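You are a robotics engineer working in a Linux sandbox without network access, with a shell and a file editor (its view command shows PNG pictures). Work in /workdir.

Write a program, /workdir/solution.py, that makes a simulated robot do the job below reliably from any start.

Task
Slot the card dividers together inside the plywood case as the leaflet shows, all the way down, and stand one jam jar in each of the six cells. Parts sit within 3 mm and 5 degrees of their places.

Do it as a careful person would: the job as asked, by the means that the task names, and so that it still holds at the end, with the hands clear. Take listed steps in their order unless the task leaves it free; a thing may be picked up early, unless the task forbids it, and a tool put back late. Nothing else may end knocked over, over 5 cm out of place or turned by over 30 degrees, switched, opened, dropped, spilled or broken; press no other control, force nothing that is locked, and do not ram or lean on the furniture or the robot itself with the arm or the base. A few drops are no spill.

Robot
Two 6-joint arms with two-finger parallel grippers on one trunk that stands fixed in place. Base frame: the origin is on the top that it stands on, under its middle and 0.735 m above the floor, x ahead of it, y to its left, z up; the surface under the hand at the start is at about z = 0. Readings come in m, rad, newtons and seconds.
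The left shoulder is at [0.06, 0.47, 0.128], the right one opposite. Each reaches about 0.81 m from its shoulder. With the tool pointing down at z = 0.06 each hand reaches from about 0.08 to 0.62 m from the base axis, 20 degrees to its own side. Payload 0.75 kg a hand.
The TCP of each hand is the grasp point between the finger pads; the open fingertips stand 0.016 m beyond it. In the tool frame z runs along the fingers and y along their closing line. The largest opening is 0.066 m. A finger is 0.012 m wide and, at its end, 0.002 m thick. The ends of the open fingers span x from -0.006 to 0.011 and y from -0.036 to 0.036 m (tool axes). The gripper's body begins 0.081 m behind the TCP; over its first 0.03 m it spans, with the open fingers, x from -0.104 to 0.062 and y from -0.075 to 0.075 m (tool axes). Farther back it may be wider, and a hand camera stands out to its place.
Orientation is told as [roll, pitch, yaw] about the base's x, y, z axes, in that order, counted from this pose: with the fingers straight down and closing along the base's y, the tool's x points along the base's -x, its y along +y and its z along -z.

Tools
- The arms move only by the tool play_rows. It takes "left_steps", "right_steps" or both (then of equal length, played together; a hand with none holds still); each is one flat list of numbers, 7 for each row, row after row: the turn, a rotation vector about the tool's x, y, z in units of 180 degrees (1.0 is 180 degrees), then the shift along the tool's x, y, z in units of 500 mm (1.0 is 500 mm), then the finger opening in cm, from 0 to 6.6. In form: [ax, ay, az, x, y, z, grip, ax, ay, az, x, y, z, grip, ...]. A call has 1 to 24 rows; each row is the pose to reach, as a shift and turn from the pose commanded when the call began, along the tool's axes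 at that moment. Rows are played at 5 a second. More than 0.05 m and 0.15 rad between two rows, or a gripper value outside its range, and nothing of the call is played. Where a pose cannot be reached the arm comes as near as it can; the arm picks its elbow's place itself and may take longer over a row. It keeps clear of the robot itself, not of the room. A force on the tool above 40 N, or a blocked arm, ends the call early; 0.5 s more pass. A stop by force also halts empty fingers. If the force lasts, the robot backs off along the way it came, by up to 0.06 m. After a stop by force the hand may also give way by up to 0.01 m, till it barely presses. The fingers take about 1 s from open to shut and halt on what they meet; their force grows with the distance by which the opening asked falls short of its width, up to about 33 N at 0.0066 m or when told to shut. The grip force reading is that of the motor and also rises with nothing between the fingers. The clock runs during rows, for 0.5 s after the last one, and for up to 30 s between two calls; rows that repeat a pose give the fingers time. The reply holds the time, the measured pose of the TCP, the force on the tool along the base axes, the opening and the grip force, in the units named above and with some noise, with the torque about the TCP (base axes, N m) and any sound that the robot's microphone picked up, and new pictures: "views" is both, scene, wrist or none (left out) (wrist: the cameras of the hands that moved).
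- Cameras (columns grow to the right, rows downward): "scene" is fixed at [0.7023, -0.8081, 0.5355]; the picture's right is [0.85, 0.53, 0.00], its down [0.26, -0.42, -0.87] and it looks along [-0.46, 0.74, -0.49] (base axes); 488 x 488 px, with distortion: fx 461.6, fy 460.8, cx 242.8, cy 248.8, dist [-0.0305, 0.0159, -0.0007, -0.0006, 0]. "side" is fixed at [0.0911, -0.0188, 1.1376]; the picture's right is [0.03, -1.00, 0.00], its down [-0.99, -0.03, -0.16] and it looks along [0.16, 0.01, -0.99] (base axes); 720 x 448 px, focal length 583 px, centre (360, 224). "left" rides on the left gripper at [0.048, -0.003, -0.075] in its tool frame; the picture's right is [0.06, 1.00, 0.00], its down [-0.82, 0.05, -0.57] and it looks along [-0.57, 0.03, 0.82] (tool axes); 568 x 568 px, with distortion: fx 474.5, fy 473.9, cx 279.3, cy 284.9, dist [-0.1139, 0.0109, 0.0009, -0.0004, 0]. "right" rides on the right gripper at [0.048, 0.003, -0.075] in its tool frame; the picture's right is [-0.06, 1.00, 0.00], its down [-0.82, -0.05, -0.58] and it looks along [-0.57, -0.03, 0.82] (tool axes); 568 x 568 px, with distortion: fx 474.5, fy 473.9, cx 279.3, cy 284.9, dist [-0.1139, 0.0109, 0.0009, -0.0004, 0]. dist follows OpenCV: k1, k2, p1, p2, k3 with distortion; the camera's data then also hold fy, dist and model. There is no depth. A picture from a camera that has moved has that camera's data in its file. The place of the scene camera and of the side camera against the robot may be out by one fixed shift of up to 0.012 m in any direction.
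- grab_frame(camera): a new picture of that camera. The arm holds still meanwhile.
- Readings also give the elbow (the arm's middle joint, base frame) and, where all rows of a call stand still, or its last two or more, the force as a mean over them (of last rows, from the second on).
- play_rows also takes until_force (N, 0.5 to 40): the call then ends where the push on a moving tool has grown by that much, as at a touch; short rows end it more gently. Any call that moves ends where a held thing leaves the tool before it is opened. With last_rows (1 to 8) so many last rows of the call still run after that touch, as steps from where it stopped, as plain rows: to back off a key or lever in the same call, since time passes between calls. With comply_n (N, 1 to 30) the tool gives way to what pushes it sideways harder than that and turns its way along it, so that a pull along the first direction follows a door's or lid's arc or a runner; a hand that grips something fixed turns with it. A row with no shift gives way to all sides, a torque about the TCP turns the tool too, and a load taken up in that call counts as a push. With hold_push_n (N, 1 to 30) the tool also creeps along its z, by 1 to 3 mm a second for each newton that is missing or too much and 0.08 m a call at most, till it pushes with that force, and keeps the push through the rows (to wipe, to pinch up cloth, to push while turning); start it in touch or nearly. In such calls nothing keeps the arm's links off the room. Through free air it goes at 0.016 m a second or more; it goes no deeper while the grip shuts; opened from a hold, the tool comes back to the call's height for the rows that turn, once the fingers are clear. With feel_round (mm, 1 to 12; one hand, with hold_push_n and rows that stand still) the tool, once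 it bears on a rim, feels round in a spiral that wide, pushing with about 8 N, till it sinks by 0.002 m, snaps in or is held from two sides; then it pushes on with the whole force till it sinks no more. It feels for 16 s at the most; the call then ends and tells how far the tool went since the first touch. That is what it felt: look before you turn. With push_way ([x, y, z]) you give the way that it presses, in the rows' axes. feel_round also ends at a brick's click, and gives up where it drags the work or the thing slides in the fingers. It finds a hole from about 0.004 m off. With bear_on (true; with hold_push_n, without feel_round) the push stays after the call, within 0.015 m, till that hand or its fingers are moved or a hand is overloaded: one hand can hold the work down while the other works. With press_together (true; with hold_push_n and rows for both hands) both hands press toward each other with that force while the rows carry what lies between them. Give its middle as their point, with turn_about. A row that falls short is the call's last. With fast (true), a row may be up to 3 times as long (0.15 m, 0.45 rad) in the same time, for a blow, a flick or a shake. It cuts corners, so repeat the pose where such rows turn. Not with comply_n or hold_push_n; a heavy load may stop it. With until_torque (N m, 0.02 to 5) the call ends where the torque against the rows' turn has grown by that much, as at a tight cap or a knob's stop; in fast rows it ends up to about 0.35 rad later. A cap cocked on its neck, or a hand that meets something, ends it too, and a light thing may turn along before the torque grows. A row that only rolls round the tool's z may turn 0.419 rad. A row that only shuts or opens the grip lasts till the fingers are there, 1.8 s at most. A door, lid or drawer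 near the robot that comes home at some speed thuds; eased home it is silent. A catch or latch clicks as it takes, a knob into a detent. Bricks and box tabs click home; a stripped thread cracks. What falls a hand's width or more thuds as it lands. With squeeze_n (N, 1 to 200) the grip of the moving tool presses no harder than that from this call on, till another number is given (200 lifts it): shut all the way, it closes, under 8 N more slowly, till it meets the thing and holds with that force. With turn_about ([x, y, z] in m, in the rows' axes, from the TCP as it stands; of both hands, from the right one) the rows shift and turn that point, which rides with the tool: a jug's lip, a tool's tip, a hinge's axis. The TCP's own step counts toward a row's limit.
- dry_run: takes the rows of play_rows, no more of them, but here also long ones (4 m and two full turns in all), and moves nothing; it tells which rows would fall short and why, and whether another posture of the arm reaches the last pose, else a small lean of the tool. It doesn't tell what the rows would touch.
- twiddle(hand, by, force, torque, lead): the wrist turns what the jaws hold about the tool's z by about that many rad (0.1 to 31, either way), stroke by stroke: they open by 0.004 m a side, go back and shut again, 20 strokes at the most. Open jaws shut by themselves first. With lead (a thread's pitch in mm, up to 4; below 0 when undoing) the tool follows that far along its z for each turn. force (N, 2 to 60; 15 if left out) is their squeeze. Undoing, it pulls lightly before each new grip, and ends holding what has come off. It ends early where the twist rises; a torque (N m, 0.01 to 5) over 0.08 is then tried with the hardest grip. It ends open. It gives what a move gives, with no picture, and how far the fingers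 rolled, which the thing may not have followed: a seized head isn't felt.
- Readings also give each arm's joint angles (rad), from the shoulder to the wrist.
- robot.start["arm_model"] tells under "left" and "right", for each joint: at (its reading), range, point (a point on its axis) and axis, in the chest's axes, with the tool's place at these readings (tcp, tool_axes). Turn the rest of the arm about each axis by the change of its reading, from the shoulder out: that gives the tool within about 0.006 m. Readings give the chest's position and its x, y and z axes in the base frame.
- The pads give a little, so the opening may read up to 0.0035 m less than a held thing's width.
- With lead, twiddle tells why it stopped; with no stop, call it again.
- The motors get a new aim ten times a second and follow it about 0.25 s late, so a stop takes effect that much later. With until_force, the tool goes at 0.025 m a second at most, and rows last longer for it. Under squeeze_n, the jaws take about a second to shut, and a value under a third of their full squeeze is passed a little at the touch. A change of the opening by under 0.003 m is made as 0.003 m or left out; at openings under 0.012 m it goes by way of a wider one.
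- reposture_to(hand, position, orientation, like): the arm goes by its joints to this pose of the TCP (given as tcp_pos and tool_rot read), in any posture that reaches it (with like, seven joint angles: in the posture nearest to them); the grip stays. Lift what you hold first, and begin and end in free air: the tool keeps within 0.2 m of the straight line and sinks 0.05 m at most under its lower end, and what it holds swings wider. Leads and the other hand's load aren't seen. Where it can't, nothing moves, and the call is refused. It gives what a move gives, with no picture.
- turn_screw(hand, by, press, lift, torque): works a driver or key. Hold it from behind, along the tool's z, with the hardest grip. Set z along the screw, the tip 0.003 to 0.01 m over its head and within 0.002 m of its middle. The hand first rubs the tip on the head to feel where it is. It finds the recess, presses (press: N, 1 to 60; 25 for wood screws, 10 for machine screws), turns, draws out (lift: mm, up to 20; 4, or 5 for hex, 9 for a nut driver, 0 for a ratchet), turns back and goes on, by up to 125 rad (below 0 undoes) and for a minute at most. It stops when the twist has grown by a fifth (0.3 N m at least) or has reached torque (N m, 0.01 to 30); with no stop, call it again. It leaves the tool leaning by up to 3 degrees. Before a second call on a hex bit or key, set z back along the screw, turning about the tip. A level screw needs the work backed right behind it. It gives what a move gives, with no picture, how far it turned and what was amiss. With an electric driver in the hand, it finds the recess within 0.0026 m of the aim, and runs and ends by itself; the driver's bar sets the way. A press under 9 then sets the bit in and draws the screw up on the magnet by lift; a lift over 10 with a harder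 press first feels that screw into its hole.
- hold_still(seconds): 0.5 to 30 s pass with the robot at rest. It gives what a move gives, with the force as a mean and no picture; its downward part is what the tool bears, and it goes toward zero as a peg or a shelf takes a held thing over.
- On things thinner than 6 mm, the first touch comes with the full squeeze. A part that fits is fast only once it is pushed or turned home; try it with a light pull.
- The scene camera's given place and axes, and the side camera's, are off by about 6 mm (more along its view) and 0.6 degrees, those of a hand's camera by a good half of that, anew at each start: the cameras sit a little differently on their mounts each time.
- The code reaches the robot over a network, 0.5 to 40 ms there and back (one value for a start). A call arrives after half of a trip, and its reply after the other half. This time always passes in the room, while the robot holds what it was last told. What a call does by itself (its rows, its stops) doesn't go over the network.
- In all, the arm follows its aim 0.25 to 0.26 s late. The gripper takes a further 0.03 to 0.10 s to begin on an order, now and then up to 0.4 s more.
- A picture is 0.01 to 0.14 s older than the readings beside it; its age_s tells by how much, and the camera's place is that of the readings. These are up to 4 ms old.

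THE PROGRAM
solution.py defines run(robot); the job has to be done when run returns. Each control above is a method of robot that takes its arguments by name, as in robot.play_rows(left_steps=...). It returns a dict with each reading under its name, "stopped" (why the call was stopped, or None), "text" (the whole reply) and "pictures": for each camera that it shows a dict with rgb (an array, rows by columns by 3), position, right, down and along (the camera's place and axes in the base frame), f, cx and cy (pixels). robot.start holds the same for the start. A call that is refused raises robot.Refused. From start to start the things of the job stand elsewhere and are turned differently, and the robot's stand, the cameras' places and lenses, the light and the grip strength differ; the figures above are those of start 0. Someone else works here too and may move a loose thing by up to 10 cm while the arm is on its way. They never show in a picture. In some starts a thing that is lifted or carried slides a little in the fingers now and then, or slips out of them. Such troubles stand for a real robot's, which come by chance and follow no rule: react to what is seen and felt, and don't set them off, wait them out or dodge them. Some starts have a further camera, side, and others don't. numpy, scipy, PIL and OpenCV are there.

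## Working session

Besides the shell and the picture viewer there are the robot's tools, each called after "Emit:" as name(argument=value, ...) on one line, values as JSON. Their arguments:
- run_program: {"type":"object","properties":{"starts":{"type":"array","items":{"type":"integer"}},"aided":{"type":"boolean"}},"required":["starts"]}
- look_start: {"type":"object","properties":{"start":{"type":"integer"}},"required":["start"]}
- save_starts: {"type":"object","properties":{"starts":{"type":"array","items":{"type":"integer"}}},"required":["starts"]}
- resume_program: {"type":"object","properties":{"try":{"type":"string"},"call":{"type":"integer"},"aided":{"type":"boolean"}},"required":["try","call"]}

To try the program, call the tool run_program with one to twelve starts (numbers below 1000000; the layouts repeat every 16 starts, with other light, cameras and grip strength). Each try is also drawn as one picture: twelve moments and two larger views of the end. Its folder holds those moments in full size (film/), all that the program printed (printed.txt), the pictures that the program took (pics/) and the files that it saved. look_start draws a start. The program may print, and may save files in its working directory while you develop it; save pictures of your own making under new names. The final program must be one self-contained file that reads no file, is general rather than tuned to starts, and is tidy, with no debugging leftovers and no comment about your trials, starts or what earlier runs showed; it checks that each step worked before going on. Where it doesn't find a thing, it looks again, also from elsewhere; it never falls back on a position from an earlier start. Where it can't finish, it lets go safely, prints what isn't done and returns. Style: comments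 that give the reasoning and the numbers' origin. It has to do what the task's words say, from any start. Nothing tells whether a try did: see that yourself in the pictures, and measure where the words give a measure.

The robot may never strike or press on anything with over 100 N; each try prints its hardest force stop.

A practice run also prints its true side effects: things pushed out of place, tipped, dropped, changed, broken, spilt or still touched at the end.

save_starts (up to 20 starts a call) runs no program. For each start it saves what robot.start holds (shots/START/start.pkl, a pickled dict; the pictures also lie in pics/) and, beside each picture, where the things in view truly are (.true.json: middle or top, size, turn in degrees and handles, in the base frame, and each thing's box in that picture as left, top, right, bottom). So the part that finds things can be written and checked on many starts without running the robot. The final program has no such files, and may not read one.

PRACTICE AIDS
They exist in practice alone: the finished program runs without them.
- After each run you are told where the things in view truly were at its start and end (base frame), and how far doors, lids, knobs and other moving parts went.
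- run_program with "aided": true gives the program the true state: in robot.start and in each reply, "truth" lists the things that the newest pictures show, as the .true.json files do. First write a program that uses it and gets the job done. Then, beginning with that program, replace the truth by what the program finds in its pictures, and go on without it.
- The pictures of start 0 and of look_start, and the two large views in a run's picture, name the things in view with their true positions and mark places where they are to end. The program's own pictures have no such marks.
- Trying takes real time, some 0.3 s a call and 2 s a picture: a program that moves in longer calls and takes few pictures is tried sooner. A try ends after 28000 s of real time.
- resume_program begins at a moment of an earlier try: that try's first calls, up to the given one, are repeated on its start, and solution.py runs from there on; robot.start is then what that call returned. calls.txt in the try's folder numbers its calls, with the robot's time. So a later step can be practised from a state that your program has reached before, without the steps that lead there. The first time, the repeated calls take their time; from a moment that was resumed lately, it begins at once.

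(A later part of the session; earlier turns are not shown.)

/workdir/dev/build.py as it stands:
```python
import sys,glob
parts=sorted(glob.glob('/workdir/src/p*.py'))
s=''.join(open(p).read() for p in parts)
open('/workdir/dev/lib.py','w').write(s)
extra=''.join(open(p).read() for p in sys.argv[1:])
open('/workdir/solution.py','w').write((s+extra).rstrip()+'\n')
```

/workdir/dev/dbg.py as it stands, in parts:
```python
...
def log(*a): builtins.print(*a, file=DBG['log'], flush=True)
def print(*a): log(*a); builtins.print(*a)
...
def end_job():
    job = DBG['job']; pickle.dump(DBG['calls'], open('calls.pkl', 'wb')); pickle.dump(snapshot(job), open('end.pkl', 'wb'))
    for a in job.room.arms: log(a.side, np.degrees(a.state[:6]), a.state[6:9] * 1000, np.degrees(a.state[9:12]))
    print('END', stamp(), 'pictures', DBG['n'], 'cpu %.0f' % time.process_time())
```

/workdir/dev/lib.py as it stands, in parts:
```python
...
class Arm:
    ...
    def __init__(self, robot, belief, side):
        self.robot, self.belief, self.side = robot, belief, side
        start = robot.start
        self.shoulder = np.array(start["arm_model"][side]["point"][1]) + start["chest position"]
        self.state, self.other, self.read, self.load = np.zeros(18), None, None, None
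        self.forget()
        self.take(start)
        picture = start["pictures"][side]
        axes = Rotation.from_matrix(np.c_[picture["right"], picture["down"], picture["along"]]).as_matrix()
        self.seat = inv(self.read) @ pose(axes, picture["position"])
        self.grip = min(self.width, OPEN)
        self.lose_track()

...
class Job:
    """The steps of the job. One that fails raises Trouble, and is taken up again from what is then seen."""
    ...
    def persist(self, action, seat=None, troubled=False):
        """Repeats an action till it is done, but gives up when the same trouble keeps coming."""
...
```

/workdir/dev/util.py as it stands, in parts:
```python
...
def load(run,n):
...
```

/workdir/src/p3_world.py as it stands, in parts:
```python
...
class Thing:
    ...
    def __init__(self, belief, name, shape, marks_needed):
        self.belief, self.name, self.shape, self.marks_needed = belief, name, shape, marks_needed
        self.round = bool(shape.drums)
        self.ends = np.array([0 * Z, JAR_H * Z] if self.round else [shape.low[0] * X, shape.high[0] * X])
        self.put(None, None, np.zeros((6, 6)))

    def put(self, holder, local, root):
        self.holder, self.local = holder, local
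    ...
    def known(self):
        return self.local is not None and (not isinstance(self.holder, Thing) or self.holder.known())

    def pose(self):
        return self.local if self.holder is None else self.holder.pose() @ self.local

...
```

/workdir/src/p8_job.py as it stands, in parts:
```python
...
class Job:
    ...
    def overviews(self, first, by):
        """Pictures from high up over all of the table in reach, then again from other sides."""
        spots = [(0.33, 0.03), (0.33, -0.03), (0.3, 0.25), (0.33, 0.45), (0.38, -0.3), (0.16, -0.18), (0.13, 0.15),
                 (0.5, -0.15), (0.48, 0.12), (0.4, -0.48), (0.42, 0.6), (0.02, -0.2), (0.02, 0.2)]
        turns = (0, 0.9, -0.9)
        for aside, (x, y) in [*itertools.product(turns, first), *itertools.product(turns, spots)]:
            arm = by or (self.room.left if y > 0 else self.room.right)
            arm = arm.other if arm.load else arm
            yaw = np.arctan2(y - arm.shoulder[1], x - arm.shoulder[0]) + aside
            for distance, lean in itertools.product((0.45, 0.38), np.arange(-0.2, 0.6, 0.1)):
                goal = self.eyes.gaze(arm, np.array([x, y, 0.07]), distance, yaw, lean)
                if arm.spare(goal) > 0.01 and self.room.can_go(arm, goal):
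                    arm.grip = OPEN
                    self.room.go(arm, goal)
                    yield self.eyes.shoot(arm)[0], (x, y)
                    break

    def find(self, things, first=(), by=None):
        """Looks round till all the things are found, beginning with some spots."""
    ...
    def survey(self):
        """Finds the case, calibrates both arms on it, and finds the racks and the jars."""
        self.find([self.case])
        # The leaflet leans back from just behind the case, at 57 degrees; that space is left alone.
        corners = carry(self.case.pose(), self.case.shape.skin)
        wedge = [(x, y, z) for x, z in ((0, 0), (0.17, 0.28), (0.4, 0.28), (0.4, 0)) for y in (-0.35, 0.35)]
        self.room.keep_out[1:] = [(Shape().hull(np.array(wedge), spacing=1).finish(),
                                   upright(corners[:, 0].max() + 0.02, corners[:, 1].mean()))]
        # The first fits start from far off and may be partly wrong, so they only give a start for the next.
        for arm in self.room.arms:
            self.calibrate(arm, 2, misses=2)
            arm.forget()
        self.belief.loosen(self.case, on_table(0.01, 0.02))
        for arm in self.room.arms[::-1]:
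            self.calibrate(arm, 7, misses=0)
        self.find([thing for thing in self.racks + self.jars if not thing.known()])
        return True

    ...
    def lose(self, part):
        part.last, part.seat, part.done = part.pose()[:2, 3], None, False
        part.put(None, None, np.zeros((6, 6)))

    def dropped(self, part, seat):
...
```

View /workdir/dev/v.png

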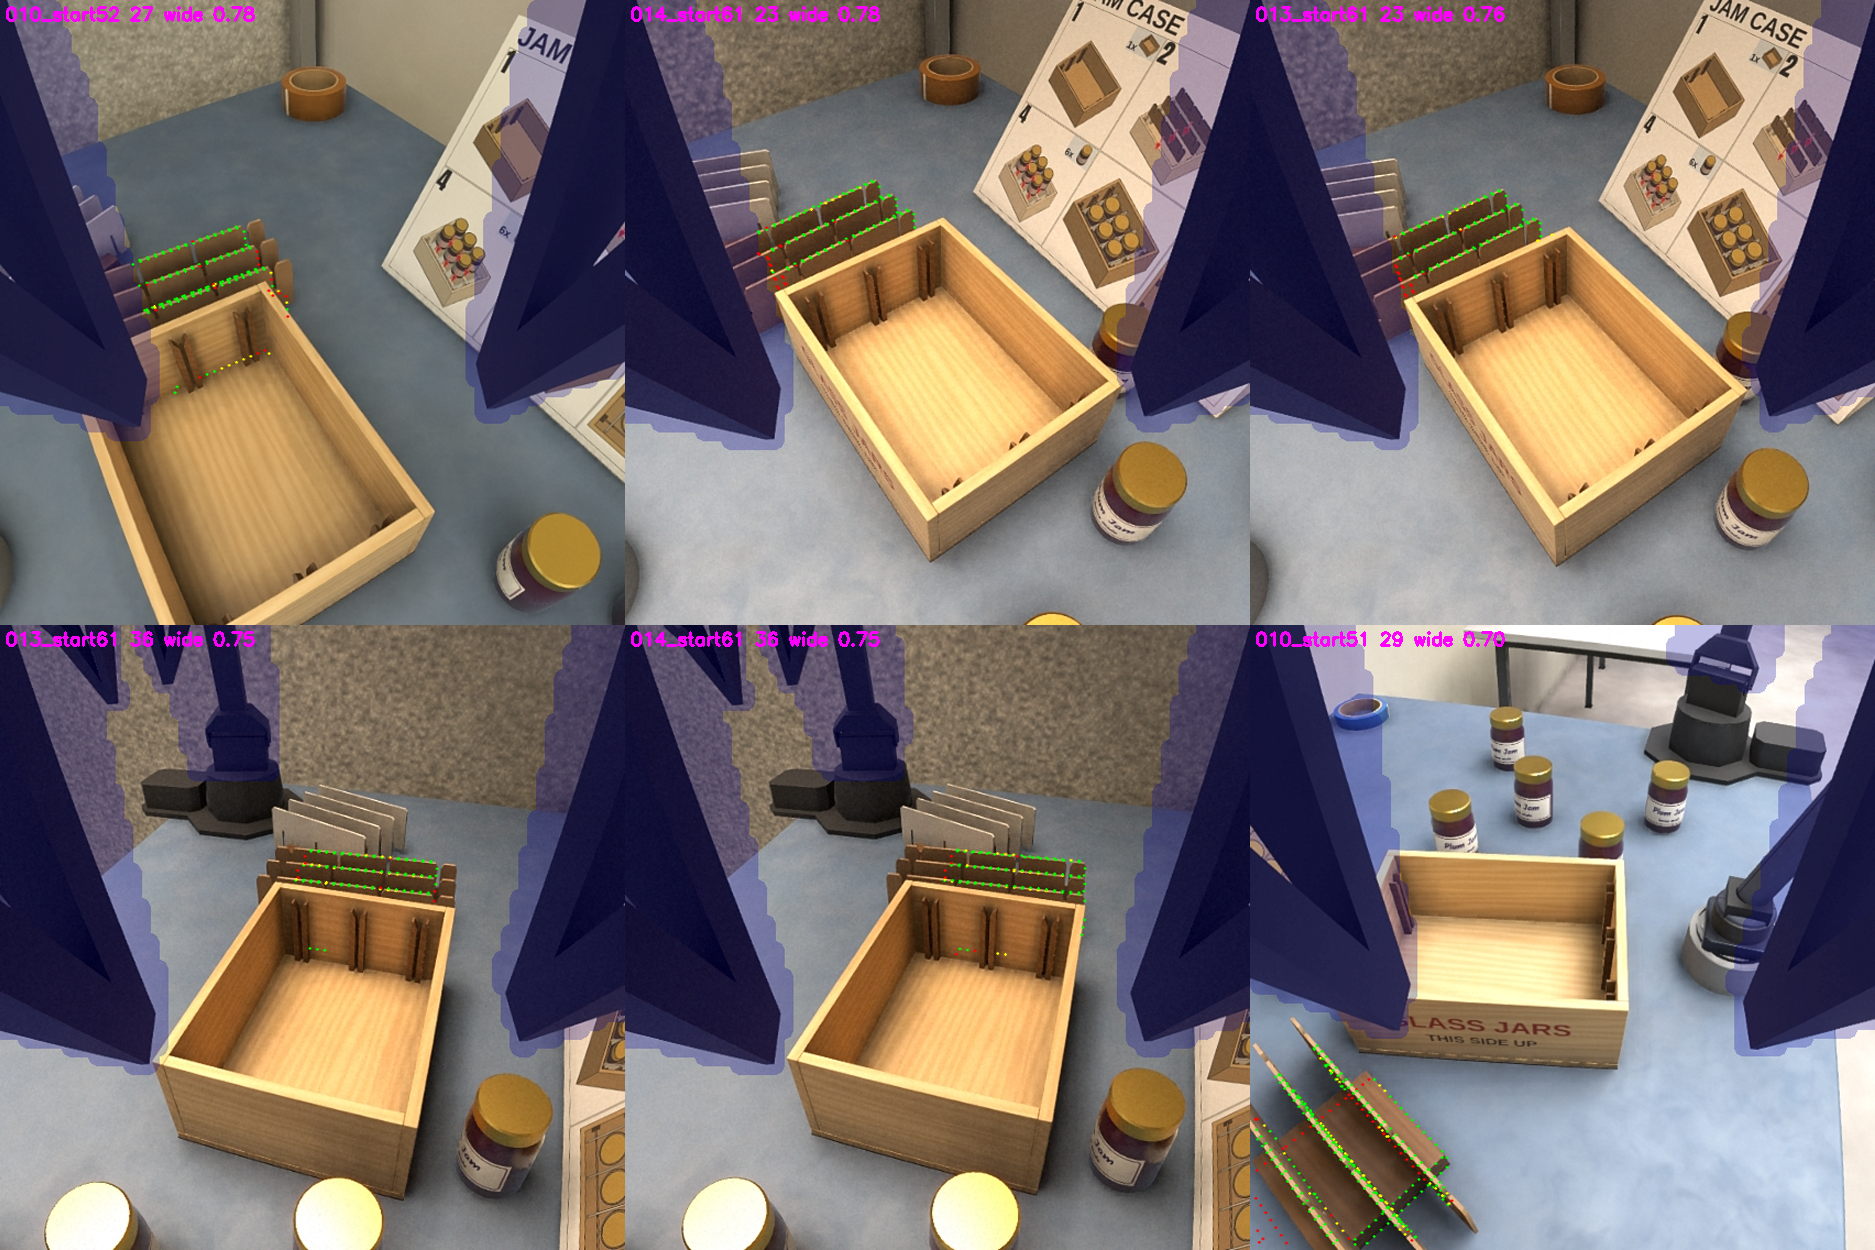

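```bash
cd /workdir; cat runs/0{08,09,1}*/printed.txt | grep "Trying again\|Giving" | sed 's/[0-9]\+/N/g' | sort | uniq -c | sort -rn; grep -c "track \(narrow\|wide\).*False" runs/0{08,10,13,14}*/log.txt | grep -v ":0"; python3 - <<'EOF'
import pickle
o=sum((pickle.load(open(f,'rb')) for f in ('/tmp/a.pkl','/tmp/b.pkl')),[])
for k in ('narrow','wide'):
    print(k,'other rack',[(round(float(x[6][0]),2),x[6][1]) for x in sorted([x for x in o if x[2]==k and x[6][2]>.1],key=lambda x:-x[6][0])[:25]])
    print(k,'shifted',[(round(float(x[6][0]),2),round(float(x[5]),2),float(x[6][2])) for x in sorted([x for x in o if x[2]==k and .025<x[6][2]<.1],key=lambda x:-x[6][0])[:25]])
EOF
```

```text
     49 Trying again: no hand can bring a jar to its place.
     23 Trying again: the jar wasn't seen where it had been.
     12 Trying again: there is no spot to pass a jar on.
     11 Trying again: the cross divider stuck N mm above its seat.
      9 Trying again: the right arm stopped: stopped in row N (right hand): the held thing left the tool; the commanded pose is now the measured one.
      7 Trying again: the held jar and the case weren't both made out.
      5 Trying again: the right arm finds no clear way.
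      5 Trying again: a narrow rack is nowhere to be seen.
      4 Trying again: the jar stands elsewhere.
      3 Trying again: the long divider stuck N mm above its seat.
      3 Trying again: the left arm stopped: stopped in row N (left hand): the held thing left the tool; the commanded pose is now the measured one.
      3 Trying again: the jar met something above the table.
      3 Trying again: the jar has left the right hand.
      2 Trying again: the long divider has moved in the fingers.
      2 Trying again: the left arm refused: it found no way there; nothing moved.
      2 Trying again: the cross divider has moved in the fingers.
      1 Trying again: the left arm stopped: stopped in row N (left hand): the force on the tool passed its limit at N N (the readings are from after the stop) (hand on the other arm); the commanded pose is now the measured one.
      1 Trying again: the left arm stopped: short of its aim.
      1 Trying again: the jar has left the left hand.
      1 Trying again: the held long divider and the case weren't both made out.
      1 Giving up: a narrow rack is nowhere to be seen.
narrow other rack [(0.69, 465), (0.68, 422), (0.66, 370), (0.65, 159), (0.64, 407), (0.62, 524), (0.62, 376), (0.62, 406), (0.62, 393), (0.6, 507), (0.59, 502), (0.59, 378), (0.59, 375), (0.59, 456), (0.58, 505), (0.58, 465), (0.57, 218), (0.56, 358), (0.54, 304), (0.54, 342), (0.53, 374), (0.52, 251), (0.52, 328), (0.5, 346), (0.5, 334)]
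narrow shifted [(0.71, 0.87, 0.033), (0.7, 0.83, 0.06), (0.69, 0.76, 0.035), (0.68, 0.75, 0.035), (0.68, 0.89, 0.064), (0.68, 0.78, 0.035), (0.68, 0.92, 0.06), (0.67, 0.84, 0.035), (0.67, 0.8, 0.037), (0.67, 0.9, 0.063), (0.67, 0.9, 0.063), (0.66, 0.92, 0.034), (0.66, 0.92, 0.035), (0.65, 0.92, 0.036), (0.64, 0.8, 0.03), (0.63, 0.9, 0.038), (0.62, 0.71, 0.065), (0.62, 0.82, 0.026), (0.62, 0.87, 0.037), (0.62, 0.71, 0.037), (0.62, 0.78, 0.029), (0.62, 0.88, 0.034), (0.61, 0.74, 0.038), (0.61, 0.78, 0.026), (0.6, 0.79, 0.038)]
wide other rack [(0.78, 156), (0.78, 127), (0.76, 124), (0.75, 114), (0.75, 121), (0.7, 353), (0.69, 134), (0.68, 192), (0.67, 129), (0.67, 404), (0.67, 168), (0.66, 460), (0.65, 440), (0.65, 456), (0.65, 143), (0.64, 372), (0.64, 191), (0.64, 159), (0.64, 137), (0.62, 459), (0.61, 499), (0.61, 147), (0.61, 512), (0.61, 146), (0.61, 482)]
wide shifted [(0.83, 0.92, 0.035), (0.78, 0.92, 0.034), (0.77, 0.85, 0.039), (0.76, 0.89, 0.033), (0.76, 0.78, 0.039), (0.75, 0.88, 0.035), (0.74, 0.86, 0.035), (0.73, 0.9, 0.04), (0.73, 0.9, 0.033), (0.72, 0.9, 0.032), (0.69, 0.92, 0.037), (0.69, 0.88, 0.033), (0.69, 0.77, 0.039), (0.69, 0.92, 0.036), (0.68, 0.91, 0.035), (0.68, 0.89, 0.036), (0.68, 0.78, 0.033), (0.68, 0.91, 0.036), (0.67, 0.82, 0.037), (0.67, 0.86, 0.035), (0.67, 0.0, 0.038), (0.67, 0.82, 0.034), (0.66, 0.81, 0.038), (0.66, 0.8, 0.033), (0.66, 0.86, 0.037)]
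```

```bash
cd /workdir; python3 - <<'EOF'
def sub(p,old,new):
    p='/workdir/src/'+p; s=open(p).read(); assert s.count(old)==1,(p,old,s.count(old)); open(p,'w').write(s.replace(old,new))
sub('p3_world.py','''        self.put(None, None, np.zeros((6, 6)))

    def put(''','''        self.forget()

    def forget(self):
        self.put(None, None, np.zeros((6, 6)))

    def put(''')
sub('p8_job.py','''        part.put(None, None, np.zeros((6, 6)))
''','''        part.forget()
''')
sub('p8_job.py','''        self.find([self.case])
        # The leaflet''','''        for thing in self.racks + self.jars:    # one that was taken for another would stay in the way of a retry
            thing.forget()
        self.find([self.case])
        # The leaflet''')
sub('p8_job.py','''        self.find([thing for thing in self.racks + self.jars if not thing.known()])
''','''        # Dividers that are seen in part pass for shorter ones, or for their neighbours. So the long ones
        # are sought first, and each rack once more with the whole of it in the middle of the picture.
        for rack in self.racks:
            self.find([rack])
            middle = rack.pose()[:2, 3]
            rack.forget()
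            self.find([rack], [middle])
        self.find(self.jars)
''')
sub('p8_job.py','''            yaw = np.arctan2(y - arm.shoulder[1], x - arm.shoulder[0]) + aside
''','''            aside += self.room.rng.uniform(-0.15, 0.15)    # so that a second search sees something new
            yaw = np.arctan2(y - arm.shoulder[1], x - arm.shoulder[0]) + aside
''')
EOF
grep -n "np.zeros((6, 6))" src/*.py; sed -n 95,125p src/p2_vision.py; cat src/p5_room.py
```

```text
src/p3_world.py:83:        self.put(None, None, np.zeros((6, 6)))
src/p8_job.py:354:                    part.put(self.case, part.seat, np.zeros((6, 6)))
        ahead, behind = (cast(scene, camera, view.rays(at + s * 1.5 * normal)) for s in (1, -1))
        lighter = np.log(ahead[2] / behind[2])
        contrast = np.log(ahead[1] / behind[1]) + lighter[:, None]
        # Shade can turn a step in brightness round, unless it is large or that from a top to its side.
        # Then the hue has to tell, or else a step of either sign counts, where one face hides another.
        # One plane seen edge on is deep as well, but there the inverse depth runs on evenly.
        even = np.abs(2 / (1 / ahead[0] + 1 / behind[0]) - points[keep, 2]) < 0.002
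        bright, apart = contrast.mean(1), (np.abs(ahead[0] - behind[0]) > 0.008) & ~even
        sure = ((np.abs(bright) > 0.48) | (bright * lighter > 0.1) & ~apart) & (not self.round)
        contrast -= (bright * ~sure)[:, None]
        either = norm(contrast, axis=1) < 0.2
        contrast[either] = 1
        clear = ~either | apart
        self.points, self.normals, self.either = carry(inv(seen), points[keep[clear]]), normal[clear], either[clear]
        self.contrast = (contrast / norm(contrast, axis=1, keepdims=True))[clear]

    def __len__(self):
        return len(self.points)

    def profiles(self, seen, reach):
        """How much the colour changes the expected way, at half-pixel steps across each edge."""
        offsets = np.arange(-2 * int(reach) - 3, 2 * int(reach) + 4) / 2
        at = self.view.pixels(carry(seen, self.points))
        line = at[:, None] + offsets[:, None] * self.normals[:, None]
        tangent = (self.normals[:, ::-1] * (1, -1))[:, None]
        colour = sum(self.view.colours(line + k * tangent) for k in (-1.5, 0, 1.5)) / 3
        change, level = colour[:, 4:] - colour[:, :-4], cv2.blur(colour, (9, 1))[:, 2:-2] + 12
        # The edge lies where the plain change peaks; its strength is the change over the brightness.
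        plain = (change / level.mean(1, keepdims=True) * self.contrast[:, None]).sum(2)
        strength = (change / level * self.contrast[:, None]).sum(2) * self.view.shows(line[:, 2:-2])
        plain[self.either], strength[self.either] = np.abs(plain[self.either]), np.abs(strength[self.either])
# ---------------------------------------------------------------- keeping clear

SAFE = 0.03           # clearance in free moves: the arm trails its rows and cuts their corners
CARRY = RIM + 0.02    # a carried part's underside; nothing of the job stands higher than the rim


def gap(moving, fixed, most=SAFE):
    """The least distance between two lists of (shape, pose), if less than most."""
    points = np.concatenate([carry(T, shape.skin) for shape, T in moving])
    low, high = points.min(0), points.max(0)
    for shape, T in fixed:
        middle = carry(T, shape.middle)
        if norm(middle - np.clip(middle, low, high)) < norm(shape.high - shape.low) / 2 + max(most, 0):
            most = min(most, shape.gap(carry(inv(T), points), max(most, 0)))
    return most


class Room:
    """The arms and the things, and the ways between them."""

    def __init__(self, robot):
        self.robot, self.belief, self.things = robot, Belief(), []
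        self.left, self.right = self.arms = [Arm(robot, self.belief, side) for side in ("left", "right")]
        self.left.other, self.right.other = self.right, self.left
        self.fixtures = [(MAST, np.eye(4))] + [(PEDESTAL, upright(*arm.shoulder[:2])) for arm in self.arms]
        # Free moves stay above the jars' height everywhere, for a thing may have been moved unseen.
        self.keep_out = [(TOP, pose(p=JAR_H * Z))]
        self.rng = np.random.default_rng(0)

    def standing(self, but=None):
        """Shapes and poses of all that is in no hand, but for one thing and what rides on it."""
        return self.fixtures + [(t.shape, t.pose()) for t in self.things if t.known() and t.holder not in self.arms
                                and (but is None or but not in (t, t.holder))]

    def body(self, arm, q=None, opening=None):
        """The arm with what it holds."""
        held = [(arm.load.shape, arm.pose(q) @ arm.load.local)] if arm.load else []
        return held + arm.parts(q, opening)

    def obstacles(self, arm):
        return self.standing() + self.keep_out + self.body(arm.other)

    def clearance(self, arm, q, obstacles):
        return gap(self.body(arm, q)[:-1], obstacles)    # the upper arm stays over its pedestal

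    def route(self, arm, goal):
        """Readings on a clear way to a pose: straight in the joints, else higher up or roundabout."""
        obstacles, ends = self.obstacles(arm), (arm.joints, arm.joints_for(goal))
        tips = [arm.pose(q)[:3, 3] for q in ends]
        gaps = [self.clearance(arm, q, obstacles) for q in ends]

        def clear(q):    # the ends may be tight, but the way has to open out from them
            tip = arm.pose(q)[:3, 3]
            need = min([SAFE] + [g + 0.25 * norm(tip - t) for g, t in zip(gaps, tips)])
            return self.clearance(arm, q, obstacles) > need - 0.004

        for attempt in range(200):
            lift = (0, 0.03, 0.07, 0.13)[attempt % 4]
            vias = [arm.joints_for(raised(arm.pose(q), lift)) for q in ends] if lift else list(ends)
            if attempt > 3:    # drawn in toward the shoulder on the way
                inward = self.rng.uniform(0, 1) * np.array([0, -0.8, 0.6, 0, 0, 0]) + self.rng.normal(0, 0.15, 6)
                between = vias[0] + self.rng.uniform(0.1, 0.9) * (vias[1] - vias[0])
                vias.insert(1, np.clip(between + inward, JOINT_LOW + 0.05, JOINT_HIGH - 0.05))
            knots = np.array([ends[0], *vias, ends[1]])
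            # A row turns the waist, shoulder and elbow by 0.07 at most, and the wrist by 0.12.
            marks = np.r_[0, np.cumsum(np.abs(np.diff(knots, axis=0) / np.repeat((0.07, 0.12), 3)).max(1) + 1e-6)]
            at = eased(int(marks[-1]) + 2) * marks[-1]
            path = np.array([np.interp(at, marks, column) for column in knots.T]).T
            if all(clear(path[i]) for i in self.rng.permutation(len(path))):
                return path
        return None

    def can_go(self, arm, goal):
        """Whether a pose is in free air, were the other arm to make way as far as it may."""
        others = self.obstacles(arm) if arm.other.load else self.standing() + self.keep_out
        return self.clearance(arm, arm.joints_for(goal), others) >= SAFE

    def shaft(self, arm, part, spot, grip):
        """The space that an arm and a part pass through between a spot and the carrying height."""
        spots = [raised(spot, dz) for dz in np.linspace(0, CARRY, 4)]
        return [piece for T in spots for piece in [(part.shape, T)] + arm.parts(arm.joints_for(T @ grip), OPEN)]

    def go(self, arm, goal, then=()):
        """Moves through free air. The other arm, if it holds nothing, makes way for that and for the
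        space that is needed then."""
        if arm.adrift:
            arm.regain_track()
        there, other = self.body(arm, arm.joints_for(goal)), self.body(arm.other)
        crowded = gap(there, other) < 0.02 or bool(then) and gap(then, other, 2 * SAFE) < 2 * SAFE
        path = None if crowded and not arm.other.load else self.route(arm, goal)
        if path is None and not arm.other.load:
            self.park(arm.other)
            path = self.route(arm, goal)
        if path is None:
            raise Trouble(f"the {arm.side} arm finds no clear way")
        arm.follow(path)

    def park(self, arm):
        """High up in front of its own shoulder, out of the other arm's way."""
        if arm.adrift:
            arm.regain_track()
        path = self.route(arm, pose(tool_axes(0, 0.1), arm.shoulder + (0.27, 0, 0.15)))
        if path is None:
            raise Trouble(f"the {arm.side} arm finds no way to stand aside")
        arm.follow(path)
```

```bash
cd /workdir; python3 - <<'EOF'
p='/workdir/src/p2_vision.py'; s=open(p).read()
old=s[s.index("        # Shade can turn a step"):s.index("        sure = (")]
new='''        # A face that is seen edge on is deep too, but its inverse depth runs on evenly across a seam.
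        even = np.abs(2 / (1 / ahead[0] + 1 / behind[0]) - points[keep, 2]) < 0.002
        bright, apart = contrast.mean(1), (np.abs(ahead[0] - behind[0]) > 0.008) & ~even
        # Shade can turn a step in brightness round, unless it is large or that from a top to its side.
        # Then the hue has to tell, or else a step of either sign counts, where one face hides another.
'''
open(p,'w').write(s.replace(old,new))
EOF
cat > dev/e8.py <<'EOF'
def run(robot):
    try:
        job = Job(robot); job.persist(job.survey)
    except Exception:
        log(traceback.format_exc()); print(traceback.format_exc()[-100:])
    end_job()
EOF
python3 dev/build.py dev/dbg.py dev/e8.py
```

```text
(no output)
```

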